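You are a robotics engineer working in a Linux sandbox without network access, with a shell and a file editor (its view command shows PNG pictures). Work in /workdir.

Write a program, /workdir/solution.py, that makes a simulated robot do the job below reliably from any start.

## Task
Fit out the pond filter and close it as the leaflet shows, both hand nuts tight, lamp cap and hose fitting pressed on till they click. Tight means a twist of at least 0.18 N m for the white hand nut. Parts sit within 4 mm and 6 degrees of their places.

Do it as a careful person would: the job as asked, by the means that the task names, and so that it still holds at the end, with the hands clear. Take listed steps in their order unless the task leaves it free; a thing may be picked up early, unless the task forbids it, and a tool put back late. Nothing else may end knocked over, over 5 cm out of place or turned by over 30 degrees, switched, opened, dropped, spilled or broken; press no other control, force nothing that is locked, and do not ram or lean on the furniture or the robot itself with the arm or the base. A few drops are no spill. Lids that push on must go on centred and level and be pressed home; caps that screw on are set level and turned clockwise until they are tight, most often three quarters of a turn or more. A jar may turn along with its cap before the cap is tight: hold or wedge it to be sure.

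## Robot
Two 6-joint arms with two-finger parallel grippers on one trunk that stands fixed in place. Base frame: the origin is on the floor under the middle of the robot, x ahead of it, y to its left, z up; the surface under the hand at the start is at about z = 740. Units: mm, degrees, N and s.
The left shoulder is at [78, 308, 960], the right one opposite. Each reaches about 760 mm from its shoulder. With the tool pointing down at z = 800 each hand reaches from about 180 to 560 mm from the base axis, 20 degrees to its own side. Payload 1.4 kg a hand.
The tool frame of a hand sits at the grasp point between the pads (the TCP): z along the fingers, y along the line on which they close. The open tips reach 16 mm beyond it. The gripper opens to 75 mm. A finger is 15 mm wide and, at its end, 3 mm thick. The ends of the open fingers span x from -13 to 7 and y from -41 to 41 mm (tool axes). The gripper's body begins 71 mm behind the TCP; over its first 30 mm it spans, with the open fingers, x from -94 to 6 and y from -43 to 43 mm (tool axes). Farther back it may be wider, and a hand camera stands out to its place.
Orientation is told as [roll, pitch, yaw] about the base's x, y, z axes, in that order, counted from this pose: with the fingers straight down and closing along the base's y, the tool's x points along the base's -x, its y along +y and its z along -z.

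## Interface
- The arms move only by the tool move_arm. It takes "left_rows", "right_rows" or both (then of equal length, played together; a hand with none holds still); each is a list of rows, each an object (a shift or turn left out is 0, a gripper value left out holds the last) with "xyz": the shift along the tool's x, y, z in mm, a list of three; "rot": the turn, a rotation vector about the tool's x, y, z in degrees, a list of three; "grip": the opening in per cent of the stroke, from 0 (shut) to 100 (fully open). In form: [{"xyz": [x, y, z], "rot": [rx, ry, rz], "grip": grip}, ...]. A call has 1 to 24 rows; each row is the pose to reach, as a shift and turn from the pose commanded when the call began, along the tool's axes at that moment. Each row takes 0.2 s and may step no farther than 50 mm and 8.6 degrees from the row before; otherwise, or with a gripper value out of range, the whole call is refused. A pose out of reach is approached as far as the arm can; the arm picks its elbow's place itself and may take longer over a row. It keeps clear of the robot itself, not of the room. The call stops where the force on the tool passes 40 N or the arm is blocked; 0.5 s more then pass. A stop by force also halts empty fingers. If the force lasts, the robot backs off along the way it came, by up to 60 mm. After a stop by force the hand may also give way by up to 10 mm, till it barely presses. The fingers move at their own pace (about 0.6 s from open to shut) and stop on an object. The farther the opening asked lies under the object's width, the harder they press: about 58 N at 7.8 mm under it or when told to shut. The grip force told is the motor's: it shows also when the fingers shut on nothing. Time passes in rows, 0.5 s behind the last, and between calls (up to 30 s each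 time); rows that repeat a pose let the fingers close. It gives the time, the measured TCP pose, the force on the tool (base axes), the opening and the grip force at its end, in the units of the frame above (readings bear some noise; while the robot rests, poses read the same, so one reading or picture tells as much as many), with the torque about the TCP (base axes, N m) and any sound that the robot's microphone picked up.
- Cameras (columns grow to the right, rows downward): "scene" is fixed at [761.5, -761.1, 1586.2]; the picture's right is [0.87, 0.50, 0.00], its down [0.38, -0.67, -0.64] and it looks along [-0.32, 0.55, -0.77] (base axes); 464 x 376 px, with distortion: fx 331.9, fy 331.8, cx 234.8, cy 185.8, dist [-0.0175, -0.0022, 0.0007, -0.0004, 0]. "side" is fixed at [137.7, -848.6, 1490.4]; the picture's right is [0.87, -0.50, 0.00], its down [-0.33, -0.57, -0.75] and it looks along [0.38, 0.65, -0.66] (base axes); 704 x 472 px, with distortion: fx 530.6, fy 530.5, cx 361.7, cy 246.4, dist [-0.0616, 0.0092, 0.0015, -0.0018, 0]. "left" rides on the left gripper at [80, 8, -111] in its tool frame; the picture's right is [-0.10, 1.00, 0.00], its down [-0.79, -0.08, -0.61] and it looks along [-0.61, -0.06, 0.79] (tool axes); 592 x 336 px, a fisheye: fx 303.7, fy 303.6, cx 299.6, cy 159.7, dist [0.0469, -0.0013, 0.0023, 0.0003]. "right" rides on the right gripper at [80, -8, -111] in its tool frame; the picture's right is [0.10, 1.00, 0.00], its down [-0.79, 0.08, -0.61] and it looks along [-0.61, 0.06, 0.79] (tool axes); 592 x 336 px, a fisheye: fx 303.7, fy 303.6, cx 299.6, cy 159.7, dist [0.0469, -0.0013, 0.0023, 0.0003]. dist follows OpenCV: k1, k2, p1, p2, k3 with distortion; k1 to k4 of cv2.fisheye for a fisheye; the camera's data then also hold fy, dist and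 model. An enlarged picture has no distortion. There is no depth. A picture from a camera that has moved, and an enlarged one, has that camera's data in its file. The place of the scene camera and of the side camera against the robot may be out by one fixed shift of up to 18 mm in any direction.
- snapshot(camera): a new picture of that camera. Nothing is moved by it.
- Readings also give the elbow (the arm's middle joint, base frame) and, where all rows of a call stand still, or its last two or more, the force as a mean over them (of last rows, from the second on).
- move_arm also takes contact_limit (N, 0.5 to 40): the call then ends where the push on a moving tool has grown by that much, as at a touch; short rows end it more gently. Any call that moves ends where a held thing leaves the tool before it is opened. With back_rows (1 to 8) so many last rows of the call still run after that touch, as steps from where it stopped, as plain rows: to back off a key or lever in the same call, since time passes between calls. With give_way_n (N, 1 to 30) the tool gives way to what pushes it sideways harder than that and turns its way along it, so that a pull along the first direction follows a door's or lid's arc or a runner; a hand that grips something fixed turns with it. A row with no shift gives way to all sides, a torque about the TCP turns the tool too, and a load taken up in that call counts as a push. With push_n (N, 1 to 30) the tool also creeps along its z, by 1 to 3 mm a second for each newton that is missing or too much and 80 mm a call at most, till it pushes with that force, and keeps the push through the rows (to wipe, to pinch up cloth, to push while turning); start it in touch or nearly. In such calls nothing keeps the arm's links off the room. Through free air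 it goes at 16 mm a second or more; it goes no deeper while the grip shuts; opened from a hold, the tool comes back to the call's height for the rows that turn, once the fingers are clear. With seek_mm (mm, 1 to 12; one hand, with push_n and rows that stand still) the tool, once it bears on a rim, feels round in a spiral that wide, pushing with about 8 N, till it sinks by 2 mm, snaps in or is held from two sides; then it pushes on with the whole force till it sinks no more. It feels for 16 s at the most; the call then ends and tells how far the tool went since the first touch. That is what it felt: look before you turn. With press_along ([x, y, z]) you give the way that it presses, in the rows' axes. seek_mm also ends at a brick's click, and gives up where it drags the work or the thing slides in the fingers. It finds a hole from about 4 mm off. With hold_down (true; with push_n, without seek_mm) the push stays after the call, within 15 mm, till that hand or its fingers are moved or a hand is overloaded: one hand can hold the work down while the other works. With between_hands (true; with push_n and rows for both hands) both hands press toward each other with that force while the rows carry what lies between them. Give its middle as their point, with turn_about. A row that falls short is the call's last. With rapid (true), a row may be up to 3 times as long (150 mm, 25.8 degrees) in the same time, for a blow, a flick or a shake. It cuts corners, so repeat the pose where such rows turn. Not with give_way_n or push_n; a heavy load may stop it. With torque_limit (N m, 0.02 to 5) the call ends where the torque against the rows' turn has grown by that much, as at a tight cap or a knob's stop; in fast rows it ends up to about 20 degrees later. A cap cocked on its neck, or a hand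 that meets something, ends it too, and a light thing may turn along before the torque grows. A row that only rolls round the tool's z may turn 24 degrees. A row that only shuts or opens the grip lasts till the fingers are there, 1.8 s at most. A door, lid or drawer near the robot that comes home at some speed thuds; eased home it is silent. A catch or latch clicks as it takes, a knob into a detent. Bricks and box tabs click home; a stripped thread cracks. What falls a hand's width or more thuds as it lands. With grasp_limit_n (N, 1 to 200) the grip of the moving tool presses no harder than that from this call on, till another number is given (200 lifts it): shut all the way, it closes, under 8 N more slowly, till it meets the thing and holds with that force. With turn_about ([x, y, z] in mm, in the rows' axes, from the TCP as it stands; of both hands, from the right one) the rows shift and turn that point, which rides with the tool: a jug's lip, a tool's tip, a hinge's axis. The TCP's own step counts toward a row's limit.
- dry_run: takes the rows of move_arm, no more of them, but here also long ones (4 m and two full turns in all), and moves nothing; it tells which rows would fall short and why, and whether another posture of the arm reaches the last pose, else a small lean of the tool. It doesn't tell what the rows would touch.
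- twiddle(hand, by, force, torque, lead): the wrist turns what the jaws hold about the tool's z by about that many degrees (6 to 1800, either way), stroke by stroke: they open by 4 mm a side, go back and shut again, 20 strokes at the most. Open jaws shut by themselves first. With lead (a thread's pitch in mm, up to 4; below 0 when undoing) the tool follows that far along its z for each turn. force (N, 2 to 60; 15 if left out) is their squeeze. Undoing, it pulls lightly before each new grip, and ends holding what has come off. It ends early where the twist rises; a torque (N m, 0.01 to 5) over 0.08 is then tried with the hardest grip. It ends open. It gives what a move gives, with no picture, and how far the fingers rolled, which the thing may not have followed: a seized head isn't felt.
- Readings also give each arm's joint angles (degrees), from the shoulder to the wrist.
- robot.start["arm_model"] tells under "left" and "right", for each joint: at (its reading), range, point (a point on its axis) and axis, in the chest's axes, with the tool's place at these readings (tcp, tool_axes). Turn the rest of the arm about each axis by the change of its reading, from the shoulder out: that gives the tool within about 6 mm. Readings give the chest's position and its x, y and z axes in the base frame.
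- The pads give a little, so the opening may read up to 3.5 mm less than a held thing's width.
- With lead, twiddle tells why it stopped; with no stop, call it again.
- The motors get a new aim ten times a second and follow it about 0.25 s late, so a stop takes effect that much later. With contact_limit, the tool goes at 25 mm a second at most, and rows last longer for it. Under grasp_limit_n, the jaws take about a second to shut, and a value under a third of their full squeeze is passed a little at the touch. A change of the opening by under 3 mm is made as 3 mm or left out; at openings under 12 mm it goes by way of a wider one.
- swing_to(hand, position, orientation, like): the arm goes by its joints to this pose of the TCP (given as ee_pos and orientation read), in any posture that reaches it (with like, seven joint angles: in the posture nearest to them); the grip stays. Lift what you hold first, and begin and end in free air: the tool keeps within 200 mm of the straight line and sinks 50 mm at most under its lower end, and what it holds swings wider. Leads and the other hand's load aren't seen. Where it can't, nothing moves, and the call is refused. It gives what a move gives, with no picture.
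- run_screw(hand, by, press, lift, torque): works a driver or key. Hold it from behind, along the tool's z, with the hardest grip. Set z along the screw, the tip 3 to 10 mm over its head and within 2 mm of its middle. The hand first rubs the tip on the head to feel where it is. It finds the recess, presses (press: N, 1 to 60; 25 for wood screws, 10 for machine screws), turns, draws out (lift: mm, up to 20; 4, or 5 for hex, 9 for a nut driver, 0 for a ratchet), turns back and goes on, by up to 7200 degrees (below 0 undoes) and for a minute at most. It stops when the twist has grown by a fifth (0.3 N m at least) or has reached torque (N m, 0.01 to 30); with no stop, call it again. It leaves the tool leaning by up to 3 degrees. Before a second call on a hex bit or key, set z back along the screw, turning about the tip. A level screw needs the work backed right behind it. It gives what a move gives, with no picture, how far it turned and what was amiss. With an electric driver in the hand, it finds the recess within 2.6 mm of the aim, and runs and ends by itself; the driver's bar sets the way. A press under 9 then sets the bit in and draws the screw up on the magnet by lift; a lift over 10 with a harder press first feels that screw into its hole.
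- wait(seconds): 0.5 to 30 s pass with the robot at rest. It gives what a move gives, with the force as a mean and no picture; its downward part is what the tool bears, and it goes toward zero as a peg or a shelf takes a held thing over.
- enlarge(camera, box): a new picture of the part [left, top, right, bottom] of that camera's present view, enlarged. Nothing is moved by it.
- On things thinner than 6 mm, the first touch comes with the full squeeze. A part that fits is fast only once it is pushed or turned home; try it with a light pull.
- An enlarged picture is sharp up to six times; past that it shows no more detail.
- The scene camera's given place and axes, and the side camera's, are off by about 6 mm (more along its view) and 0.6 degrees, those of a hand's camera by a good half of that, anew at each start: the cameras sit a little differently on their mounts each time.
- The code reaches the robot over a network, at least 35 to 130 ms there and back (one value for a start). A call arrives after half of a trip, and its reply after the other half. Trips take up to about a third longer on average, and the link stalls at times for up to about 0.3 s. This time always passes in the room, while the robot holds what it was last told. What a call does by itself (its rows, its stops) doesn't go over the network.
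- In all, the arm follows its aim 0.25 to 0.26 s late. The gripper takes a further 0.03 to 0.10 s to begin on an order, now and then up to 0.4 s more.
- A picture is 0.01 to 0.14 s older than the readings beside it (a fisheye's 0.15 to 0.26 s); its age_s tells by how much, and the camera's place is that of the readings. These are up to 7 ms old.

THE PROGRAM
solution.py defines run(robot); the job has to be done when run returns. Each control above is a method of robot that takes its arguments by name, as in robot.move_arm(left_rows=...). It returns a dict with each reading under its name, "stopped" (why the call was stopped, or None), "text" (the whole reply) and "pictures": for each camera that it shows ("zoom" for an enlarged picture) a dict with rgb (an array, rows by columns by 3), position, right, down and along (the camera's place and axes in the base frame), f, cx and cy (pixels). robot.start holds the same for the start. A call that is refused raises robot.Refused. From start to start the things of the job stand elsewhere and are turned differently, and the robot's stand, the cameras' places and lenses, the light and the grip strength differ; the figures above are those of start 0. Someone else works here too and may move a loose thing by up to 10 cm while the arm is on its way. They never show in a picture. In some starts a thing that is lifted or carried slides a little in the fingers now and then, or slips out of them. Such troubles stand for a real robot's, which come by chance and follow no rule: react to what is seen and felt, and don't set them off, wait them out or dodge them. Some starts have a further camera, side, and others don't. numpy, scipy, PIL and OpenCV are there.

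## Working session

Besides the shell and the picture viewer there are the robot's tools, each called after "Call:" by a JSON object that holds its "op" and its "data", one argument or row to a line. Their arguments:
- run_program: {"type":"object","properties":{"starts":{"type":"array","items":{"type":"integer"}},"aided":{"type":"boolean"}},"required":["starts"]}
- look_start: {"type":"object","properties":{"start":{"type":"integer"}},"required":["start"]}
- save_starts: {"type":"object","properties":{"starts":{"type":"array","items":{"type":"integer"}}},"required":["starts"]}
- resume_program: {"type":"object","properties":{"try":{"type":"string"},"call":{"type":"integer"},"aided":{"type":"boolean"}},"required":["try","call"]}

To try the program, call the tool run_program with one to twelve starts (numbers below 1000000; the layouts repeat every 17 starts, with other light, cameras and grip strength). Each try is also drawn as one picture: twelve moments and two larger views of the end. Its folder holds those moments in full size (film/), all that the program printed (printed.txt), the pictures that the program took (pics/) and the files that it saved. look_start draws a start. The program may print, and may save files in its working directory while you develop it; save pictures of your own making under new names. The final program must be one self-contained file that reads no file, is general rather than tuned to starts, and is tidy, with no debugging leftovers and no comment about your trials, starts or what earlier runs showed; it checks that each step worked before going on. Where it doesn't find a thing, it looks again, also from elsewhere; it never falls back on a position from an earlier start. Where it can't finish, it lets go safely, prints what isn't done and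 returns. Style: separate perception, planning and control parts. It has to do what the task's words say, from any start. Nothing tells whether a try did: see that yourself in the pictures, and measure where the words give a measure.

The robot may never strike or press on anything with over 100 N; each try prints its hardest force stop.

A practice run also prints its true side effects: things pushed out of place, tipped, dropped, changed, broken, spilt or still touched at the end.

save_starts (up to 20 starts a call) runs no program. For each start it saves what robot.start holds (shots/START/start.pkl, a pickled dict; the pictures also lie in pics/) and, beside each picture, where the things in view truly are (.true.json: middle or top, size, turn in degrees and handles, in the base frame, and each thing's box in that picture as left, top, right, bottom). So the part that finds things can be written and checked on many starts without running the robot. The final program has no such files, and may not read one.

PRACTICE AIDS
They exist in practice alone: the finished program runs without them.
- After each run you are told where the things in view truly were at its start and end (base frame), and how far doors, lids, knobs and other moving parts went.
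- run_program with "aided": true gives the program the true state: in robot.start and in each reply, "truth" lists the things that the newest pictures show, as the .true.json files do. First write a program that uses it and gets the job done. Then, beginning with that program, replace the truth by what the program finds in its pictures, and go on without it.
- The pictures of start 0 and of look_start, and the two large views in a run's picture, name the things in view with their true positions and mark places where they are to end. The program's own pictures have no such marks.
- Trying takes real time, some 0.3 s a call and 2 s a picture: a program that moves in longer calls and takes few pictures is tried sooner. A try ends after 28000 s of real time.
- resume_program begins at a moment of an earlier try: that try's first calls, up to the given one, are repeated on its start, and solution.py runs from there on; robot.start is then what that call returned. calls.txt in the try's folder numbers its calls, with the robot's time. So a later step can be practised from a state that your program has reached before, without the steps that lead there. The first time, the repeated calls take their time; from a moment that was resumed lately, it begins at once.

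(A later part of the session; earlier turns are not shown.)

```bash
cd /workdir; cat src/j_rig.py src/k_handling.py src/k_screwing.py
```

```text
# ======================================================================================
# Control: both arms and their cameras
# ======================================================================================

# Place, heading and tilt of the left hand; the right hand takes their mirror images.
PARK = (270, 380, 1050, -10, 15)
SURVEY = (PARK, (300, 150, 1030, -70, 5), (430, 80, 1030, -45, 20), (420, 210, 1050, -15, 20), (490, 340, 1040, 0, 28))
SECOND_SURVEY = ((250, 460, 1020, 25, 5), (250, 250, 990, -40, 0), (380, 30, 1015, -65, 22), (520, 160, 1040, -20, 33),
                 (440, 420, 1040, 25, 20))
WIDE_BOX = [80, 0, 520, 190]


class Rig:
    """Moves the arms through free air and takes the pictures."""

    def __init__(self, robot, world):
        self.robot, self.world = robot, world
        self.arms = {limb: Arm(robot, world, limb) for limb in world.limbs.values()}
        self.lenses = {limb: robot.start["pictures"][name] for name, limb in world.limbs.items()}

    @staticmethod
    def posture(limb, x, y, z, yaw, tilt):
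        side = np.sign(limb.chain.base[1])
        return limb.chain.solve(tool_pose((x, side * y, z), side * yaw * DEG, tilt * DEG))

    def shoot(self, limb, points=None):
        box = WIDE_BOX if points is None else fisheye_box(self.lenses[limb], limb.frame @ limb.mount.value, points)
        return self.world.picture(limb, self.robot.enlarge(camera=limb.name, box=box)["pictures"]["zoom"])

    def move(self, limb, posture, opening=None):
        """Takes an arm to a posture. False if there is no free way."""
        space, arm = Space(self.world, limb, opening), self.arms[limb]
        for clearance, speed in ((26, 1.0), (15, 0.6), (7, 0.35)):
            path = space.path(posture, clearance)
            if path is not None:
                arm.wake()
                arm.follow(path, speed, opening)
                return True
        return False

    def park(self, limb):
        posture = self.posture(limb, *PARK)
        return abs(limb.true_angles() - posture).max() < 5 * DEG or self.move(limb, posture)

    def go(self, limb, postures, opening=None):
        """Takes an arm to the first of the postures. The other arm makes way for all of them."""
        space = Space(self.world, limb, opening)
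        space.bodies = []
        if space.clearance(np.array(postures)).min() < 28 or not self.move(limb, postures[0], opening):
            if not (self.park(self.world.other(limb)) and self.move(limb, postures[0], opening)):
                raise Trouble("there is no free way")

    def view(self, limb, points, **wishes):
        """Brings a hand's camera to where it sees the points."""
        postures = viewpoint(self.world, limb, points, **wishes)
        return any(abs(posture - limb.true_angles()).max() < 1e-6 or self.move(limb, posture) for posture in postures)

    def look_round(self, middle, count):
        """Pictures of the surroundings of a place, from several sides."""
        points = middle + np.array([(x, y, z) for x in both(110) for y in both(110) for z in (0, 70)])
        pictures, sights = [], []
        limbs = sorted(self.arms, key=lambda limb: np.linalg.norm(limb.chain.base - middle))
        for limb in (limbs[0], limbs[0], limbs[1], limbs[0], limbs[1])[:count]:
            if self.view(limb, points, unlike=sights, distance=320):
                pictures.append(self.shoot(limb, points))
                sights.append(middle - pictures[-1].frame[:3, 3])
        return pictures

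    def survey(self, stations=SURVEY):
        pictures = []
        for limb in self.arms:
            for station in stations:
                if self.move(limb, self.posture(limb, *station)):
                    pictures.append(self.shoot(limb))
                    self.world.observe_fingers(pictures[-1])
            self.park(limb)
        return pictures


# ======================================================================================
# Control: taking and placing
# ======================================================================================


class Transfer:
    """One hand takes one thing and leaves it at a station."""

    def __init__(self, rig, thing, leg):
        self.rig, self.world, self.thing, self.limb = rig, rig.world, thing, leg.limb
        self.arm, self.width, self.station = rig.arms[leg.limb], leg.grasp.width, leg.destination
        self.style, self.opening = leg.style, opening_for(self.width, leg.style) + 1
        self.grip = inverse(thing.frame) @ swivelled(leg.tool, -leg.style.swivel)
        self.twin, self.watcher = None, None

    def posture(self, tool):
        return self.limb.chain.solve(tool)

    def approach(self, lift, later=()):
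        """Brings the open fingers round the thing. The other arm makes way for that and for the later postures."""
        thing, limb, arm = self.thing, self.limb, self.arm

        def tool(height):
            return shifted(swivelled(thing.frame @ self.grip, self.style.swivel), height * Z)

        self.rig.go(limb, [self.posture(tool(lift)), self.posture(tool(0)), *later], self.opening)
        self.find_again(wide=True)
        top = apply(thing.frame, thing.shape.corners)[:, 2].max() - apply(tool(0), FINGERTIP)[2]
        arm.slide(tool(min(lift, top + 9)))
        self.find_again()
        arm.settle(tool(min(lift, top + 9)), PAD_MIDDLE, np.r_[2, 2, 4, [2 * DEG] * 3])
        arm.slide(tool(1), 0.3)
        self.find_again()
        self.centre_on(tool(0))

    def centre_on(self, tool, yaw_play=2 * DEG):
        if self.arm.settle(tool, PAD_MIDDLE, np.r_[1.3, 1.3, 1.5, 2 * DEG, 2 * DEG, yaw_play]) > 2.5:
            raise Trouble(f"the fingers don't get to the {self.thing.name}")

    def close(self, squeeze):
        self.arm.shut(squeeze)
        note("shut", self.limb.opening, self.width)
        under, over = (16, 3 + 30 * abs(self.style.swivel)) if self.style.cramped else (5.5, 3)
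        if not -min(under, self.width / 2) < self.limb.opening - self.width < over:
            raise Trouble(f"the fingers missed the {self.thing.name}")

    def take(self, lift):
        self.approach(lift)
        self.close(self.thing.part.squeeze)
        self.world.clamp(self.thing, self.limb, self.grip)
        self.thing.width = np.clip(self.width, round(self.limb.opening), round(self.limb.opening) + 6)
        self.arm.drag.bear(self.thing.part.weight)
        self.arm.rise(lift)
        if self.style.cramped and not self.find_in_hand():
            raise Unseen(self.thing)

    def find_in_hand(self):
        """Looks for a held thing that may have turned or slid far in the fingers."""
        thing, pads = self.thing, self.limb.frame @ pose(PAD_MIDDLE)
        steps = [np.r_[0, 0, 0, axis * size * DEG]
                 for axis in (X, Y, Z, pads[2, :3]) for size in (-42, -28, -14, 14, 28, 42)]
        steps += [np.r_[axis * size, 0, 0, 0] for axis in (X, Z) for size in (-14, -7, 7, 14)]
        guesses = [thing.frame] + [nudged(pads, step) @ inverse(pads) @ thing.frame for step in steps]
        picture = self.rig.shoot(self.limb, around(thing, 15))
        return self.world.relocate(picture, thing, guesses, in_fingers(thing, (3, 1, 3), 6))

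    def back_out(self, source):
        """Takes the hand up into free air after a setback, with the thing if it still has it."""
        thing, limb = self.thing, self.limb
        if thing.holder is limb:
            self.arm.shut(thing.part.squeeze)
            if limb.opening < 0.42 * thing.width:
                nearest = min((source, self.station), key=lambda s: np.linalg.norm((s.frame - thing.frame)[:2, 3]))
                frame = pose(np.r_[thing.frame[:2, 3], nearest.frame[2, 3]], thing.frame[:3, :3])
                self.world.put(thing, frame, spread(10, 10))
        if thing.holder is not limb and limb.opening < self.opening - 3:
            self.arm.open(self.opening)
        heights = np.arange(0, 131, 10.0)
        postures = self.posture(np.array([shifted(limb.frame, height * Z) for height in heights]))
        gaps = Space(self.world, limb, alone=True).clearance(limb.within_limits(postures))
        if gaps[0] < 12:
            self.arm.rise(heights[np.minimum(gaps, 16).argmax()])

    def find_again(self, wide=False):
        thing, tank = self.thing, self.world.things["tank"]
        if wide:
            picture = self.rig.shoot(self.limb)
            self.world.observe_fingers(picture)
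            if not thing.rides_on(tank):
                self.world.observe(picture, tank)
            elif self.measure_holder(picture, True) is False:
                raise Moved(tank)
        heading, fresh = thing.part.has_heading(thing.frame), self.world.picture_count - thing.seen_at < 6
        picture = self.rig.shoot(self.limb, around(thing, 8))
        usual, unusual = resting(thing.frame, 0.5, 0.3 * heading), resting(thing.frame, 6, 6 * heading)
        found = self.world.track(picture, thing, usual, unusual, least=0.42 if fresh else 0.48)
        if found is False or not (found or fresh):
            raise Moved(thing)

    def goal(self, height):
        """The tool's pose that has the thing so high over the station."""
        return shifted(self.station.frame @ self.twin, height * Z) @ inverse(self.thing.unknown.value)

    @property
    def height(self):
        return self.thing.frame[2, 3] - self.station.frame[2, 3]

    @property
    def foot(self):
        return self.thing.unknown.value[:3, 3]

    def bring(self):
        thing, limb, station = self.thing, self.limb, self.station
        for style in (Style(0.2, min(self.style.gap, GAP)), Style(0.2, LEAST_GAP)):
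            access = Access(self.world, limb, thing, station, [grasp_on(thing)], style)
            access.check()
            if np.isfinite(access.costs[0]):
                break
        else:
            raise Trouble(f"the {thing.name} can't be put down as it is held")
        self.twin, self.opening = thing.part.twins[access.all_costs[0].argmin()], opening_for(thing.width, style) + 1
        postures = [self.posture(self.goal(height)) for height in (station.lift, station.lift / 2, 0)]
        self.rig.go(limb, postures)
        if station.holder:
            other = self.world.other(limb)
            points = np.vstack([apply(thing.frame, thing.shape.corners[::7]), self.rim_points()])
            keep_off = [body for posture in postures for body in limb.bodies(posture)]
            sight = thing.frame[:3, 3] - (limb.frame @ limb.mount.value)[:3, 3]
            if self.rig.view(other, points, hidden=[thing, station.holder], keep_off=keep_off, unlike=[sight]):
                self.watcher = other

    def rim_points(self):
        tank = self.world.things["tank"].frame
        middle = np.clip(apply(inverse(tank), self.station.frame[:3, 3])[0], -85, 85)
        return apply(tank, [(middle + x, y, LID_TOP) for x in both(75) for y in both(75)])

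    def shoot(self, limb):
        points = around(self.thing, 8)
        return self.rig.shoot(limb, np.vstack([points, self.rim_points()]) if self.station.holder else points)

    def measure_holder(self, picture, stirred):
        """Tells whether the tank, or the lid on it, is where the map has it. None if too little shows."""
        tank, lid = self.world.things["tank"], self.world.things["lid"]
        return verdict([self.world.track(picture, thing, resting(thing.frame, 0.25, 0.08, 0) * stirred,
                                         resting(thing.frame, 5, 3), 0.55)
                        for thing in ((tank, lid) if lid.holder is tank else (tank,))])

    def inspect(self, slipped=False):
        """Measures the held thing against what it goes into, with both cameras. Tells whether it was seen."""
        thing, pictures, seen, holder_seen = self.thing, [], [], []
        for limb in filter(None, (self.limb, self.watcher)):
            pictures.append(self.shoot(limb))
            if self.station.holder:
                holder_seen.append(self.measure_holder(pictures[-1], not seen))
            usual = in_fingers(thing, (0.3, 0.1, 0.3), (0.1, 0.4, 0.1)) * (not seen)
            unusual = in_fingers(thing, (4, 0.3, 4), (1, 7, 1)) if slipped else None
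            seen.append(self.world.track(pictures[-1], thing, usual, unusual))
        if slipped and self.watcher and seen[-1]:
            self.world.track(pictures[0], thing, np.zeros((6, 6)), None)
        note("inspect", self)
        if verdict(holder_seen) is False:
            raise Moved(self.world.things["tank"])
        return any(seen)

    def lower_to(self, height):
        """Goes straight up or down, in steps so short that what blocks the thing is not pressed hard."""
        for level in np.linspace(self.height, height, int(abs(height - self.height) / 26) + 2)[1:]:
            self.arm.slide(self.goal(level), 0.35, free=False)
            if self.height > level + 9:
                return False
        return True

    def enter(self, height, *play):
        """Gets the thing through a gate, and tries anew if it lands on the edge."""
        turn = min(play) / self.thing.shape.high[:2].max() if self.thing.part.symmetry in (1, 2) else 1.0
        tolerances = np.r_[play, 3, 1.5 * DEG, 1.5 * DEG, turn]
        for attempt in range(8):
            if self.height < height - 3:
                return
            if abs(self.height - height - HOVER) > 4:
                if not self.lower_to(height + HOVER + 1):
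                    raise Trouble(f"the {self.thing.name} is caught on the way down")
            if min(play) < 1.4 or attempt:
                self.aim(height, tolerances * (3, 3, 1, 1, 1, 3))
                self.inspect(slipped=attempt > 1)
            self.aim(height, tolerances, self.station.stray * max(0, attempt - 1) * rotation(Z * 2.4 * attempt)[0])
            self.arm.drop(self.height - height + 7, self.foot)
            note("dropped", height, self.height)
            if self.height > height - 3 and height < 30 and self.station.push > 8:
                self.arm.press(min(0.6 * self.station.push, 12), self.foot)
                note("pushed", height, self.height)
            if self.height > height - 3:
                self.arm.drop(self.height - height - HOVER, self.foot)
        raise Trouble(f"the {self.thing.name} does not go in")

    def aim(self, height, tolerances, aside=0.0):
        self.arm.settle(shifted(self.goal(height), aside), self.foot, tolerances, self.station.frame[:3, :3], HOVER)

    def put_down(self):
        station = self.station
        if not self.inspect(slipped=True):
            raise Unseen(self.thing)
        self.arm.clicked = False
        for gate in station.gates:
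            self.enter(*gate)
        if not station.gates:
            self.lower_to(HOVER + 1)
            self.aim(0, np.r_[3, 3, 3, [1.5 * DEG] * 2, 4 * DEG])
        self.lower_to(-2 if station.holder else -3.5)
        for force in (max(station.push, 2), 22):
            self.arm.press(force, self.foot, station.clicks)
            note("seated", self.height)
            if station.clicks or not station.gates:
                return
            self.inspect()
            if self.height < 3.2:
                return
        if self.height > 4.5:
            raise Trouble(f"the {self.thing.name} does not go home")

    def let_go(self):
        thing, world, station = self.thing, self.world, self.station
        self.arm.relax()
        world.hand_over(thing, station.holder, spread(0.5, 0.5) if station.gates else spread(1.5, 2))
        if station.clicks:
            world.put(thing, shifted(station.local, 2.5 * Z * (not self.arm.clicked)), spread(0.7, 0.5), station.holder)
        elif not station.gates:
            world.pin(thing.estimate(), station.frame @ self.twin, resting(thing.frame, 50, 50))
        self.arm.open(self.opening)
        self.arm.rise(station.lift)

    def press_home(self):
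        """Presses with the fingertips on a thing that sits in its place, until it clicks."""
        arm, thing = self.arm, self.thing
        top = apply(thing.frame, Z * thing.shape.high[2])
        above = shifted(self.limb.frame, top + 9 * Z - apply(self.limb.frame, FINGERTIP))
        arm.rise(max(0, above[2, 3] - self.limb.frame[2, 3]))
        arm.open(15)
        arm.slide(above, 0.3)
        arm.settle(above, FINGERTIP, np.r_[1.5, 1.5, 3, [3 * DEG] * 3])
        arm.drop(11, FINGERTIP)
        arm.press(42, FINGERTIP, for_click=True)
        arm.rise(30)
        arm.open(self.opening)
        if not arm.clicked:
            raise Trouble(f"the {thing.name} does not click")
        self.world.put(thing, self.station.local, spread(0.7, 0.5), self.station.holder)

    def check(self):
        """Makes sure that the thing has stayed where it was left."""
        thing, station, seen = self.thing, self.station, []
        if station.clicks and not self.arm.clicked:
            self.press_home()
        for viewer in filter(None, (self.limb, self.watcher)):
            picture = self.shoot(viewer)
            if station.holder:
                self.measure_holder(picture, viewer is self.limb)
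            seen.append(self.world.track(picture, thing, spread(0.7, 0.7), spread(3, 4), 0.6))
        note("left", self)
        miss = apply(thing.frame, thing.shape.centre) - apply(station.frame @ self.twin, thing.shape.centre)
        amiss = np.linalg.norm(miss) > 5.5 or angle_between(thing.frame[:3, 2], station.frame[:3, 2]) > 7 * DEG
        if not station.clicks and (verdict(seen) is False or (station.gates and amiss)):
            raise Trouble(f"the {thing.name} has not stayed in its place")


def verdict(findings):
    """True if any picture showed a thing where it should be, None if none could tell."""
    return max((finding for finding in findings if finding is not None), default=None)


def around(thing, margin):
    """The corners of a box round a thing."""
    low, high = thing.shape.low - margin, thing.shape.high + margin
    return apply(thing.frame, list(itertools.product(*zip(low, high))))


# ======================================================================================
# Control: turning a nut
# ======================================================================================


class Screwing(Transfer):
    """One hand turns a nut that sits on its stud, stroke by stroke, until it is tight."""

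    PITCH, STIFF, TIGHT = 1.25, 0.35, 450.0

    def __init__(self, rig, thing, leg, reach):
        super().__init__(rig, thing, leg)
        self.reach, self.stance = reach, inverse(self.station.frame) @ leg.tool
        self.grip = inverse(thing.frame) @ self.tool(0)
        self.twin, self.gripped_at = np.eye(4), 0.0

    def tool(self, yaw, sink=0.0):
        """The pose in which the hand holds the nut, turned clockwise by yaw from the middle of its swing."""
        return self.station.frame @ upright((0, 0, self.height - sink), -yaw) @ self.stance

    @property
    def yaw(self):
        return -yaw_of(inverse(self.station.frame) @ self.limb.frame @ inverse(self.stance))

    def swing(self, end, speed, sink=0.0, **options):
        yaws = np.linspace(self.yaw, end, int(abs(end - self.yaw) / (5 * DEG)) + 2)[1:]
        tools = np.array([self.tool(yaw, sink) for yaw in yaws])
        self.arm.follow(self.limb.within_limits(self.posture(tools)), speed, free=False, **options)

    def grip_at(self, yaw):
        """Opens the fingers, swings to yaw and takes the nut anew."""
        self.arm.open(self.opening)
        self.arm.wake()
        self.swing(yaw, 1.0)
        picture = self.shoot(self.limb)
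        self.measure_holder(picture, True)
        usual, unusual = spread((0.1, 0.1, 0.2), (0.1, 0.1, 3)), spread((0.5, 0.5, 2), (1, 1, 12))
        if not self.world.track(picture, self.thing, usual, unusual):
            self.find_again()
        self.centre_on(self.tool(yaw), 4 * DEG)
        self.close(HARDEST_GRIP)
        self.gripped_at = self.yaw

    def count_turn(self):
        turn = self.yaw - self.gripped_at
        self.thing.unknown.value = self.thing.unknown.value @ upright(-Z * self.PITCH * turn / (2 * np.pi), -turn)
        self.gripped_at += turn
        note("turned", turn / DEG, self.height)

    def stroke(self, end):
        """Turns the nut, and tells whether it became stiff on the way."""
        try:
            self.swing(end, 0.6, 1.5, torque_limit=self.STIFF)
        except Trouble as trouble:
            if "torque" not in str(trouble):
                raise
            return True
        finally:
            self.count_turn()
        return False

    def run(self):
        self.approach(24, self.posture(np.array([self.tool(share * self.reach) for share in (-1, -0.5, 0.5, 1)])))
        turned = 0.0
        while turned < 10 * 2 * np.pi:
            reach = self.reach if self.height > 4.2 else min(self.reach, 30 * DEG)
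            turned += 2 * reach
            self.grip_at(-reach)
            if not self.stroke(reach):
                continue
            self.grip_at(-8 * DEG)
            tight = self.arm.twist(self.station.frame[:3, 3], self.TIGHT, 26 * DEG)
            self.count_turn()
            if tight and self.height < 6:
                self.let_go()
                return self.check()
            if tight:
                self.stroke(-self.reach)
        raise Trouble(f"the {self.thing.name} does not get tight")
```

```bash
cd /workdir; cat src/l_job.py src/f_map.py
```

```text
# ======================================================================================
# Control: the job
# ======================================================================================


class Job:
    """Works through the leaflet's steps, and gets over setbacks."""

    def __init__(self, robot):
        self.world = Map(robot.start, job_parts())
        self.rig = Rig(robot, self.world)
        self.things = self.world.things
        self.seats = seats(self.things)
        self.to_do = list(self.seats)

    def get_bearings(self):
        for name, place in IN_RACK.items():
            thing = self.things[name]
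            leeway = spread(0.7, (0.3, 1.5, 0.3)) if thing.part.symmetry else spread((0.7, 0.7, 0.3), (0.7, 0.7, 0))
            self.world.put(thing, pose(place), leeway, self.things["rack"])
        chart(self.world, self.rig.survey())
        with contextlib.suppress(Trouble):
            self.search_for(self.things.values())
        self.search_for([self.things["tank"]])

    def search_for(self, things):
        """Looks over the table from other places for as long as one of the things is not on the map."""
        for look in [lambda: self.rig.survey(SECOND_SURVEY)] + [
                functools.partial(self.rig.look_round, np.array([470, y, TABLE_Z]), 5) for y in (0, 330, -330)]:
            if not all(thing.known for thing in things):
                note("missing", [thing.name for thing in things if not thing.known])
                chart(self.world, look(), thorough=True)
        for thing in things:
            if not thing.known:
                raise Trouble(f"the {thing.name} can't be found")

    def where(self, thing):
        """The station at which a thing is now."""
        seat = self.seats[thing.name]
        if thing.holder in self.rig.arms:
            return Station(None, thing.frame)
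        return Station(thing.holder, thing.unknown.value, seat.lift if thing.holder is seat.holder else 45.0)

    def find_again(self, thing, stations=()):
        middle = np.r_[thing.frame[:2, 3], TABLE_Z]
        for look in (lambda: self.rig.look_round(middle, 2), lambda: self.rig.look_round(middle, 5), self.rig.survey):
            thing.placed = True
            if review(self.world, look(), thing, middle, stations):
                return
        self.search_for([thing])

    def plan(self, thing, target, setbacks):
        """The next move of a thing toward a station. If there seems to be none, it is put down and looked at anew."""
        leg = next_leg(self.world, thing, self.where(thing), target, setbacks)
        if leg is None:
            if thing.holder in self.rig.arms:
                self.set_down(thing)
            self.find_again(thing, [self.where(thing)] if thing.holder else [])
            leg = next_leg(self.world, thing, self.where(thing), target, setbacks)
        if leg is None:
            raise Trouble(f"the {thing.name} is out of reach")
        note("leg", leg.limb.name, leg.style)
        return leg

    def recover(self, transfer, source, trouble):
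        """Gets the hand free after a setback, and finds out where things are now."""
        thing = transfer.thing
        transfer.back_out(source)
        if isinstance(trouble, Moved) and trouble.thing is not thing:
            self.find_again(trouble.thing)
        if isinstance(trouble, Unseen) and thing.holder is transfer.limb and not transfer.find_in_hand():
            self.set_down(thing)
        if thing.holder is transfer.limb:
            self.world.filter.loosen(thing.unknown.span, in_fingers(thing, (2, 0.5, 2), (1.5, 3, 1.5)))
        else:
            self.find_again(thing, [station for station in (source, transfer.station) if station.holder])

    def carry(self, thing, target, most=16, until_handy=False):
        """Gets a thing to a station in as many moves as that takes, or only as far as a place where it is handy."""
        self.search_for([thing])
        source, setbacks = self.where(thing), 0
        for _ in range(most):
            transfer = Transfer(self.rig, thing, persist(self.plan, thing, target, setbacks))
            try:
                if thing.holder is not transfer.limb:
                    source = self.where(thing)
                    transfer.take(source.lift)
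                transfer.bring()
                transfer.put_down()
                transfer.let_go()
                transfer.check()
                if transfer.station is target or (until_handy and is_handy(self.world, thing)):
                    return
            except Trouble as trouble:
                note("trouble", trouble)
                print(f"Setback with the {thing.name}: {trouble}.")
                setbacks += 1
                persist(self.recover, transfer, source, trouble)
        raise Trouble(f"the {thing.name} could not be put in its place")

    def fetch_early(self, thing):
        """Takes a lying thing to a free spot if rolling a little could take it out of reach. It may fail."""
        if thing.known and not is_handy(self.world, thing):
            with contextlib.suppress(Trouble):
                for station in free_spots(self.world, thing, [0])[:1]:
                    self.carry(thing, station, 6, until_handy=True)
            self.empty_hands()

    def tighten(self, nut):
        seat = self.seats[nut.name]
        station = Station(seat.holder, shifted(seat.local, (LID_TOP - THREAD_TOP) * Z), 24, seat.gates)
        for _ in range(5):
            leg, reach = screwing_leg(self.world, nut, station)
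            if leg is None:
                raise Trouble(f"the {nut.name} is out of reach")
            note("leg", leg.limb.name, reach / DEG, np.arccos(-leg.tool[2, 2]) / DEG)
            screwing = Screwing(self.rig, nut, leg, reach)
            try:
                return screwing.run()
            except Trouble as trouble:
                note("trouble", trouble)
                print(f"Setback in tightening the {nut.name}: {trouble}.")
                persist(screwing.back_out, seat)
                persist(self.find_again, seat.holder)
                on_stud = upright(np.r_[seat.local[:2, 3], nut.unknown.value[2, 3]], yaw_of(nut.unknown.value))
                self.world.put(nut, on_stud, spread((0.3, 0.3, 1.5), (0.3, 0.3, 10)), seat.holder)
                if isinstance(trouble, Moved) and trouble.thing is nut:
                    persist(self.find_again, nut, [self.where(nut)])
                if nut.holder is not seat.holder:
                    self.carry(nut, seat)
        raise Trouble(f"the {nut.name} could not be tightened")

    def set_down(self, thing):
        """Leaves a thing that is still in a hand on the table, turned about as it is now."""
        limb, rests = thing.holder, thing.shape.rests
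        for number in sorted(thing.part.rest_numbers, key=lambda k: -rests[k][2, :3] @ thing.frame[2, :3]):
            for station in free_spots(self.world, thing, [number]):
                transfer = Transfer(self.rig, thing, Leg(limb, grasp_on(thing), limb.frame, station))
                with contextlib.suppress(Trouble):
                    transfer.bring()
                    transfer.lower_to(-3)
                    return transfer.let_go()
        self.world.hand_over(thing, None, spread(5, 5))
        self.rig.arms[limb].open(thing.width + 2 * GAP)

    def empty_hands(self):
        for thing in self.things.values():
            if thing.holder in self.rig.arms:
                with contextlib.suppress(Trouble):
                    self.set_down(thing)

    def withdraw(self):
        """Takes the hands away from the work."""
        self.empty_hands()
        for limb in 2 * list(self.rig.arms):
            with contextlib.suppress(Trouble):
                self.rig.park(limb)

    def work(self):
        persist(self.get_bearings)
        for name in list(self.to_do):
            note("begin", self, name)
            if name == "lid":
                self.fetch_early(self.things["hose fitting"])
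            self.carry(self.things[name], self.seats[name])
            if "nut" in name:
                self.tighten(self.things[name])
            self.to_do.remove(name)

    def run(self):
        try:
            self.work()
            print("The filter is fitted out and closed: both nuts are tight, and cap and fitting have clicked.")
        except Exception as trouble:
            print(f"Stopped: {trouble}. Not done: {', '.join(self.to_do)}.")
        finally:
            self.withdraw()


def run(robot):
    Job(robot).run()

# ======================================================================================
# Perception: the map
# ======================================================================================

MODEL_NOISE = spread(0.15, 0.05)


class Thing:
    """One thing of the job. Its pose is kept relative to its holder: a limb, a thing or none."""

    def __init__(self, name, part, kalman):
        self.name, self.part, self.shape = name, part, part.shape
        self.unknown = kalman.add(np.eye(4), np.zeros((6, 6)))
        self.holder, self.placed, self.width, self.seen_at = None, False, 0.0, -np.inf

    @property
    def known(self):
        return self.placed and (self.holder.known if isinstance(self.holder, Thing) else True)

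    def rides_on(self, other):
        return self.holder is other or (isinstance(self.holder, Thing) and self.holder.rides_on(other))

    def estimate(self):
        return self.holder.estimate() @ self.unknown.estimate() if self.holder else self.unknown.estimate()

    @property
    def frame(self):
        return self.holder.frame @ self.unknown.value if self.holder else self.unknown.value


def in_fingers(thing, lengths, angles):
    """Covariance of a held thing, from standard deviations at the pads, along the tool's axes."""
    to_thing = adjoint(inverse(thing.unknown.value) @ pose(PAD_MIDDLE))
    return to_thing @ spread(lengths, angles) @ to_thing.T


def merit_of(picture, shape, fit, others):
    """The support of a fit's edges, less if the colours between them are wrong."""
    return fit.support * min(1, agreement(picture, shape, fit.frame, others)[0] / 0.6)


class Map:
    """All that is known about the things, the arms and the latest pictures."""

    def __init__(self, start, parts):
        self.filter = Filter()
        self.limbs = {name: Limb(name, start, self.filter) for name in ("left", "right")}
        self.things = {name: Thing(name, part, self.filter) for name, part in parts.items()}
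        self.cameras = collections.deque(self.filter.add(np.eye(4), np.zeros((6, 6))) for _ in range(14))
        self.picture_count = 0

    def other(self, limb):
        return next(other for other in self.limbs.values() if other is not limb)

    def picture(self, limb, data):
        """Takes in a picture that the limb has just taken. It can be used until fourteen more have come."""
        picture = Picture(data)
        self.cameras.rotate()
        self.picture_count += 1
        picture.camera, picture.limb = self.cameras[0], limb
        self.filter.assign(picture.camera, limb.estimate() @ limb.mount.estimate())
        picture.hand = limb.bodies()[0][0]
        picture.robot = [(TRUNK_IN_VIEW, np.eye(4))] + self.other(limb).bodies()
        picture.balance(self.bodies(picture))
        return picture

    def bodies(self, picture, without=None, riders=True):
        result = [(thing.shape, thing.frame) for thing in self.things.values()
                  if thing.known and thing is not without and (riders or not thing.rides_on(without))]
        if not self.things["table"].known:
            result.append((BARE_TABLE, np.eye(4)))
        result.append((picture.hand, picture.frame @ inverse(picture.limb.mount.value)))
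        return result + picture.robot

    def whole(self, thing):
        """The shape of a thing together with all that rides on it."""
        shape = thing.shape
        for rider in self.things.values():
            if rider.placed and rider.rides_on(thing):
                shape = shape.joined(rider.shape, inverse(thing.frame) @ rider.frame)
        return shape

    def put(self, thing, frame, covariance, holder=None):
        self.filter.assign(thing.unknown, Estimate(frame))
        self.filter.loosen(thing.unknown.span, covariance)
        thing.holder, thing.placed = holder, True

    def hand_over(self, thing, holder, covariance):
        estimate = holder.estimate().inverse() @ thing.estimate() if holder else thing.estimate()
        self.filter.assign(thing.unknown, estimate)
        self.filter.loosen(thing.unknown.span, covariance)
        thing.holder = holder

    def clamp(self, thing, limb, tool):
        """Gives a thing to a hand whose fingers have shut on it: they centre it and square it up."""
        free = np.array([1, 0, 1, 0, 1, 0])
        held = limb.estimate().inverse() @ thing.estimate() @ Estimate(tool)
        held = Estimate(nudged(np.eye(4), step_between(np.eye(4), held.frame) * free), held.slopes * free[:, None])
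        self.filter.assign(thing.unknown, held @ Estimate(inverse(tool)))
        thing.holder = limb
        self.filter.loosen(thing.unknown.span, in_fingers(thing, (0.8, 0.4, 0.8), (0.7, 1.0, 0.7)))

    def take_in(self, thing, estimate, fit):
        thing.seen_at = self.picture_count
        self.filter.update(estimate, fit.information, fit.gradient, MODEL_NOISE)

    def pin(self, estimate, frame, covariance):
        """Takes in that an estimate lies near a frame, as a touch tells."""
        gradient = np.linalg.solve(self.filter.doubt(estimate) + covariance, step_between(estimate.frame, frame))
        self.filter.update(estimate, np.linalg.inv(covariance), gradient, np.zeros((6, 6)))

    def observe(self, picture, thing, shape=None, least=0.55):
        """Fits a thing in a picture and, if the edges bear the fit out, corrects the map by it."""
        estimate = picture.camera.estimate().inverse() @ thing.estimate()
        others = self.bodies(picture, thing, riders=shape is None or shape is thing.shape)
        fit = Fit(picture, shape or thing.shape, thing.frame, self.filter.doubt(estimate) + MODEL_NOISE, others)
        if fit.support > least:
            self.take_in(thing, estimate, fit)
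        return fit

    def track(self, picture, thing, usual, unusual, alert=0.85, least=0.55):
        """Observes a thing that has moved by the usual covariance or, if that fits badly, by the unusual one.

        Tells whether it was found; None if too little of it shows.
        """
        estimate = picture.camera.estimate().inverse() @ thing.estimate()
        others, prior = self.bodies(picture, thing), self.filter.doubt(estimate) + MODEL_NOISE
        if agreement(picture, thing.shape, thing.frame, others)[1] < 500:
            return None

        def attempt(moved):
            fit = Fit(picture, thing.shape, thing.frame, prior + moved, others)
            return merit_of(picture, thing.shape, fit, others), fit, moved

        best = attempt(usual)
        if best[1].count == 0:
            return None
        if best[0] < alert and unusual is not None:
            other = attempt(unusual)
            best = other if other[0] > max(best[0] + 0.06 + 12 / (other[1].count + 1), 0.65) else best
        merit, fit, moved = best
        note("track", picture, thing, fit, merit, moved is unusual)
        if merit > least:
            self.filter.loosen(thing.unknown.span, moved)
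            self.take_in(thing, estimate, fit)
        return bool(merit > least)

    def relocate(self, picture, thing, guesses, covariance):
        """Moves a thing on the map to the guess that a picture bears out best. Tells whether one is borne out."""
        others = self.bodies(picture, thing)
        fits = [Fit(picture, thing.shape, guess, covariance + MODEL_NOISE, others) for guess in guesses]
        merits = [merit_of(picture, thing.shape, fit, others) * min(1, fit.count / 60) for fit in fits]
        note("relocate", np.round(merits, 2), step_between(thing.frame, fits[np.argmax(merits)].frame))
        if max(merits) < 0.58:
            return False
        thing.unknown.value = thing.unknown.value @ inverse(thing.frame) @ fits[np.argmax(merits)].frame
        return bool(self.track(picture, thing, covariance, None))

    def areas(self, pictures, thing):
        """How many pixels of each picture should show the thing."""
        return [agreement(picture, thing.shape, thing.frame, self.bodies(picture, thing))[1] for picture in pictures]

    def observe_in(self, pictures, thing, shape=None):
        """Observes a thing in several pictures, beginning with the one that shows most of it."""
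        areas = self.areas(pictures, thing)
        return [self.observe(pictures[k], thing, shape) for k in np.argsort(areas)[::-1][:6] if areas[k] > 150]

    def observe_fingers(self, picture):
        """Finds out how the camera sits on its hand."""
        estimate = picture.limb.mount.estimate().inverse()
        fit = Fit(picture, picture.hand, picture.frame @ estimate.frame, self.filter.doubt(estimate) + MODEL_NOISE, [])
        if fit.support > 0.85:
            self.filter.update(estimate, fit.information / 4, fit.gradient, MODEL_NOISE)
        return fit.support > 0.85
```

```bash
cd /workdir; cat src/e_filter.py; cat tools/hooks.py; cat tools/build.sh; cat exp/t81.py; cat exp/t22.py
```

```text
# ======================================================================================
# Perception: the filter
# ======================================================================================

STATE_SIZE = 330


class Estimate:
    """A frame, and the step that it takes for each change of the filter's state."""

    def __init__(self, frame, slopes=None):
        self.frame = frame
        self.slopes = np.zeros((6, STATE_SIZE)) if slopes is None else slopes

    def __matmul__(self, other):
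        return Estimate(self.frame @ other.frame, adjoint(inverse(other.frame)) @ self.slopes + other.slopes)

    def inverse(self):
        return Estimate(inverse(self.frame), -adjoint(self.frame) @ self.slopes)


class Unknown:
    """A frame or a vector that the filter estimates."""

    def __init__(self, value, span):
        self.value, self.span = value, span

    def estimate(self):
        result = Estimate(self.value)
        result.slopes[:, self.span] = np.eye(6)
        return result

    def correct(self, change):
        own = change[self.span]
        self.value = nudged(self.value, own) if self.value.ndim == 2 else self.value + own


class Filter:
    """An extended Kalman filter over poses and calibration."""

    def __init__(self):
        self.covariance = np.zeros((STATE_SIZE, STATE_SIZE))
        self.unknowns = []

    def add(self, value, covariance):
        first = self.unknowns[-1].span.stop if self.unknowns else 0
        self.unknowns.append(Unknown(value, slice(first, first + len(covariance))))
        self.loosen(self.unknowns[-1].span, covariance)
        return self.unknowns[-1]

    def doubt(self, estimate):
        return estimate.slopes @ self.covariance @ estimate.slopes.T

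    def loosen(self, span, covariance):
        self.covariance[span, span] += covariance

    def fade(self, span, share):
        self.covariance[span] *= share
        self.covariance[:, span] *= share

    def assign(self, unknown, estimate):
        shared, own = estimate.slopes @ self.covariance, self.doubt(estimate)
        self.covariance[unknown.span], self.covariance[:, unknown.span] = shared, shared.T
        self.covariance[unknown.span, unknown.span] = own
        unknown.value = estimate.frame

    def update(self, estimate, information, gradient, noise):
        """Takes in a fit of the estimate that was made with its doubt and this noise as the prior."""
        shared = estimate.slopes @ self.covariance
        weight = np.linalg.solve(np.eye(6) + information @ (shared @ estimate.slopes.T + noise), information)
        self.covariance -= shared.T @ (weight + weight.T) @ shared / 2
        for unknown in self.unknowns:
            unknown.correct(gradient @ shared)


class Limb:
    """Where an arm truly is: its readings, corrected for each joint's offset, sag, play and drift."""

    DRIFT = 0.2 * DEG
    SAG = np.array([0, -0.4, 0, -1, -2, 0]) * DEG

    def __init__(self, name, start, kalman):
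        self.name, self.filter = name, kalman
        self.chain = Chain(start["arm_model"][name], np.round(start["chest position"]))
        self.angles, self.play = None, np.zeros(6)
        deviations = np.r_[[2.0] * 6, (0, 0.5, 0.5, 0.8, 1, 1), [0.1] * 6, [self.DRIFT / DEG] * 6] * DEG
        self.errors = kalman.add(np.r_[np.zeros(6), self.SAG, np.zeros(12)], np.diag(deviations ** 2))
        self.read(start)
        told = inverse(self.chain.tool(self.angles)) @ Picture(start["pictures"][name]).told
        self.mount = kalman.add(told, spread(3, 0.3))

    def read(self, reply):
        turn = Rotation.from_euler("xyz", reply[self.name + "_orientation"], degrees=True).as_matrix()
        told = pose(reply[self.name + "_ee_pos"], turn @ FINGERS_DOWN)
        self.readings, self.opening = list(reply[self.name + "_joint angles"]), reply[self.name + "_gripper_width"]
        self.move_to(self.chain.read(self.readings, told))

    def move_to(self, angles):
        if self.angles is not None:
            travel = angles - self.angles
            self.play = np.clip(self.play + travel / (0.15 * DEG), -1, 1)
            self.shake(np.exp(-(np.linalg.norm(travel) / (40 * DEG)) ** 0.6))
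        self.angles = angles

    def shake(self, kept=0.3):
        """Forgets some of the drift, as after a move or a push."""
        drift = slice(self.errors.span.stop - 6, self.errors.span.stop)
        self.errors.value[-6:] *= kept
        self.filter.fade(drift, kept)
        self.filter.loosen(drift, np.eye(6) * self.DRIFT ** 2 * (1 - kept ** 2))

    def error_terms(self, angles):
        load = self.chain.levers(angles, HAND_WEIGHT_AT) / 300
        return np.hstack([np.eye(6), np.diag(load), np.diag(self.play), np.eye(6)])

    def true_angles(self, readings=None):
        readings = self.angles if readings is None else readings
        return readings + self.error_terms(readings) @ self.errors.value

    def readings_for(self, angles):
        guess = angles - self.errors.value[:6]
        return angles - self.error_terms(guess) @ self.errors.value

    def room(self, postures):
        return self.chain.room(postures - self.errors.value[:6])

    def within_limits(self, postures):
        offset = self.true_angles() - self.angles
        offset[2] = 0
        return np.clip(postures, self.chain.limits[:, 0] + offset, self.chain.limits[:, 1] + offset)

    def estimate(self):
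        angles = self.true_angles()
        result = Estimate(self.chain.tool(angles))
        result.slopes[:, self.errors.span] = self.chain.jacobian(angles) @ self.error_terms(self.angles)
        return result

    @property
    def frame(self):
        return self.chain.tool(self.true_angles())

    def bodies(self, posture=None):
        frames = self.chain.frames(self.true_angles() if posture is None else posture)
        links = [(shape, frames[joint]) for joint, shape in LINK_SHAPES.items()]
        return [(hand_shape(round(self.opening * 2) / 2), frames[6])] + links



# ---- development only
import pickle, time, sys, os, json, traceback
np.set_printoptions(precision=1, suppress=True, linewidth=200)
DEV = dict(calls=0, time=0.0, out=None, job=None, pic=0)
class Recorder:
    def __init__(self, robot):
        self._robot = robot; self.start = robot.start; self.Refused = robot.Refused
        self.file = open('replies.pkl', 'wb'); pickle.dump(('start', {}, robot.start), self.file)
    def __getattr__(self, name):
        def call(**k):
            r = getattr(self._robot, name)(**k); DEV['calls'] += 1; DEV['time'] = r.get('time_s', DEV['time'])
            slim = dict(r); slim['pictures'] = {n: {a: b for a, b in p.items() if a != 'rgb'} for n, p in r['pictures'].items() if n == 'zoom'}
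            pickle.dump((name, k, slim), self.file); self.file.flush()
            extra = [l for l in r['text'].split('\n') if name != 'enlarge' and not l.startswith(('left', 'right', 'time_s', 'chest'))]
            if r['stopped'] or extra: say('  reply', r['stopped'], extra)
            return r
        return call
def say(*a):
    if DEV['out'] is None: DEV['out'] = open('log.txt', 'w')
    print('%4d %5.0f' % (DEV['calls'], DEV['time']), *[round(float(x), 2) if isinstance(x, (float, np.floating)) else x for x in a], file=DEV['out'], flush=True)
def dump(job):
    W = job.world; nm = lambda h: None if h is None else h.name
    return dict(cov=W.filter.covariance.copy(), values=[u.value.copy() for u in W.filter.unknowns], done=[n for n in job.seats if n not in job.to_do], calls=DEV['calls'],
        things={n: (nm(t.holder), t.placed) for n, t in W.things.items()}, start=DEV['start'],
        limbs={n: (l.angles, l.play, l.opening) for n, l in W.limbs.items()},
        arms={l.name: ((a.drag.values.copy(), a.drag.covariance.copy()), a.command, a.command_is_exact) for l, a in job.rig.arms.items()})
def restore(job, s):
    W = job.world; W.filter.covariance = s['cov']; job.to_do = [n for n in job.seats if n not in s['done']]; job.get_bearings = lambda: None
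    for u, v in zip(W.filter.unknowns, s['values']): u.value = v
    for n, (h, p) in s['things'].items(): W.things[n].holder = W.limbs.get(h) or W.things.get(h); W.things[n].placed = p
    for n, l in W.limbs.items():
        l.angles, l.play, l.opening = s['limbs'][n]; a = job.rig.arms[l]; (a.drag.values, a.drag.covariance), a.command, a.command_is_exact = s['arms'][n]
def encode(x):
    if isinstance(x, Limb): return ('@limb', x.name)
    if isinstance(x, Thing): return ('@thing', x.name)
    if isinstance(x, Shape): return None
    if isinstance(x, Map): return ('@map',)
    if isinstance(x, Picture): return ('@picture', x.number)
    if isinstance(x, dict): return {k: encode(v) for k, v in x.items() if k not in ('rgb', 'pictures', 'text')}
    if isinstance(x, (tuple, list)): return type(x)(encode(v) for v in x)
    return x
def recorded(cls, method):
    original = getattr(cls, method)
    def wrapper(*a, **k):
        if DEV.get('events') and not DEV.get('depth'):
            pickle.dump((DEV['calls'], method, encode(a), encode(k)), DEV['events']); DEV['events'].flush()
        DEV['depth'] = DEV.get('depth', 0) + 1
        try: result = original(*a, **k)
        finally: DEV['depth'] -= 1
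        if method == 'picture':
            result.number = DEV['calls']; os.makedirs('ov', exist_ok=True); cv2.imwrite('ov/%04d.jpg' % result.number, np.clip(result.rgb[::-1, ::-1, ::-1], 0, 255).astype(np.uint8))
        return result
    setattr(cls, method, wrapper)
for _m in ('picture', 'track', 'observe', 'observe_fingers', 'clamp', 'hand_over', 'put'): recorded(Map, _m)
for _m in ('read', 'move_to', 'shake'): recorded(Limb, _m)
def note(kind, *a):
    if kind == 'fit': a[0].outline = a[1]
    elif kind == 'trust': a[0].trust = a[1]
    elif kind == 'track':
        p, thing, f, f.merit, which = a
        if not hasattr(p, 'drawn'): p.drawn = np.clip(p.rgb[:, :, ::-1], 0, 255).astype(np.uint8).copy()
        if hasattr(f, 'outline'):
            for u, t in zip(f.outline.pixels(inverse(p.frame) @ f.frame), f.trust):
                cv2.circle(p.drawn, tuple(np.round(u * 8).astype(int)), 8, (0, 255, 0) if t > .5 else (0, 0, 255), -1, cv2.LINE_AA, 3)
        os.makedirs('ov', exist_ok=True); cv2.imwrite('ov/%04d.jpg' % p.number, p.drawn[::-1, ::-1], [cv2.IMWRITE_JPEG_QUALITY, 90])
        s = step_between(thing.frame, f.frame)
        say('   track', p.limb.name[0], thing.name, 'sup %.2f mer %.2f n %d' % (f.support, f.merit, f.count), 'WIDE' * which, s[:3], s[3:] / DEG)
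    elif kind in ('inspect', 'left'):
        t = a[0]; e = t.thing.estimate()
        if t.station.holder: e = t.station.holder.estimate().inverse() @ e
        fr = inverse(t.station.local) @ e.frame @ inverse(t.twin); s = step_between(np.eye(4), fr); sd = np.sqrt(np.diag(t.world.filter.doubt(e)))
        say('  ' + kind, t.thing.name, s[:3], s[3:] / DEG, 'sd', sd[:3], sd[3:] / DEG, 'grip', step_between(inverse(t.thing.unknown.value), t.grip) / np.r_[1, 1, 1, DEG, DEG, DEG] if kind == 'inspect' else '')
    elif kind == 'begin':
        job, name = a; say('== BEGIN', name, 'cpu %.0f' % time.process_time())
        pickle.dump(dump(job), open('state_%d.pkl' % DEV['calls'], 'wb'))
        if not DEV.get('events'): DEV['events'] = open('events.pkl', 'wb'); pickle.dump(dump(job), DEV['events'])
        if name == DEV.get('until'): raise SystemExit
    else: say(' ', kind, *a)
def run(robot):
    config = json.load(open('/workdir/dev.json')); DEV['until'] = config.get('until', {}).get(os.getcwd().split('start')[-1])
    state = pickle.load(open(config['state'][os.getcwd().split('start')[-1]], 'rb')) if 'arm_model' not in robot.start or robot.start['time_s'] > 0 else None
    first = robot.start; robot = Recorder(robot)
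    if state: robot.start = state['start']; DEV['calls'] = state['calls']
    DEV['start'] = robot.start
    job = DEV['job'] = Job(robot)
    if state:
        restore(job, state)
        for l in job.world.limbs.values(): l.readings = list(first[l.name + '_joint angles']) if l.name + '_joint angles' in first else l.readings
    try:
        if 'script' in config: globals().update(job=job, robot=robot); exec(open(config['script']).read(), globals())
        else: job.run()
    except SystemExit: pass
    except Exception: say(traceback.format_exc()); print(traceback.format_exc()[-300:])
    pickle.dump(dump(job), open('state_%d.pkl' % DEV['calls'], 'wb'))
    print('done', 17 - len(job.to_do), 'calls', DEV['calls'], 'cpu %.0f' % time.process_time())
#!/bin/bash
cd /workdir; cat src/*.py "$@" > solution.py; python3 -m py_compile solution.py
import sys; sys.path[:0]=['/workdir/tools']
from replay import *
np.set_printoptions(precision=1,suppress=True,linewidth=220)
rows=[]
for run in sorted(glob.glob('/workdir/runs/03[6789]_start*')+glob.glob('/workdir/runs/041_start*')):
    try: L=loadall(run+'/replies.pkl')
    except FileNotFoundError: continue
    if L[0][2]['time_s']>0: continue
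    W=Map(L[0][2],job_parts()); cmd={h:l.chain.tool(l.angles) for h,l in W.limbs.items()}
    for i,(n,k,r) in enumerate(L[1:],1):
        if n=='enlarge': continue
        for h,l in W.limbs.items():
            c=l.chain
            if not(h+'_rows' in k or k.get('hand')==h): continue
            q=(np.array(r[h+'_joint angles'])[c.used]*DEG-c.ZERO)*c.signs
            turn=Rotation.from_euler('xyz',r[h+'_orientation'],degrees=True).as_matrix(); told=pose(r[h+'_ee_pos'],turn@FINGERS_DOWN)
            if n=='swing_to' or r['stopped']: cmd[h]=told; continue
            row=k[h+'_rows'][-1]; cmd[h]=nudged(cmd[h],np.r_[row['xyz'],np.array(row['rot'])*DEG])
            rows.append((run[14:],i,h,q/DEG,(c.solve(cmd[h])-q)/DEG,np.array(r[h+'_wrist_torque']),'out of reach' in r['text'],r['text'] if 'out of reach' in r['text'] else ''))
pickle.dump(rows,open('/tmp/rows.pkl','wb')); print(len(rows))
Q=np.array([r[3] for r in rows]); D=np.array([r[4] for r in rows])
for lo in range(70,89): 
    m=(Q[:,3]>=lo)&(Q[:,3]<lo+1)
    if m.any(): print(lo,m.sum(),(D[m,3]>2).sum())
for r in rows:
    if r[0]=='041_start107' and r[1] in (86,87,88,105,107,141,144): print(r[:7],[l for l in r[7].split('\n') if 'reach' in l])
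import sys; sys.path[:0]=['/workdir/tools']
from replay import *
def load(path):
    s=pickle.load(open(path,'rb')); W=Map(s['start'],job_parts()); W.filter.covariance=s['cov']
    for u,v in zip(W.filter.unknowns,s['values']): u.value=v
    for n,(h,p) in s['things'].items(): W.things[n].holder=W.limbs.get(h) or W.things.get(h); W.things[n].placed=p
    for n,l in W.limbs.items(): l.angles,l.play,l.opening=s['limbs'][n]
    return W
if __name__=='__main__':
  for f in sys.argv[1:]:
    W=load('/workdir/runs/'+f); T=W.things['tank'].frame; print(f,T[:3,3],T[2,:2]/DEG)
    for n,t in W.things.items():
        if t.holder is W.things['tank']: print('  ',n,t.unknown.value[:3,3].round(1),end='')
    print()
```

```bash
cd /workdir; cat runs/041_start107/printed.txt | cut -c1-220 | tail -90; ls runs/041_start107
```

```text
Setback with the white divider: the arm does not get there.
Stopped: the arm does not get there. Not done: white divider, brush 1, brush 2, brush 3, blue pad, red pad, green pad, standpipe, purple cartridge, orange cartridge, lid, nut 1, nut 2, lamp, hose fitting, lamp cap.
done 1 calls 161 cpu 58
calls.txt
events.pkl
film
film.png
log.txt
ov
pics
printed.txt
replies.pkl
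solution.py
state_161.pkl
state_24.pkl
state_74.pkl
```

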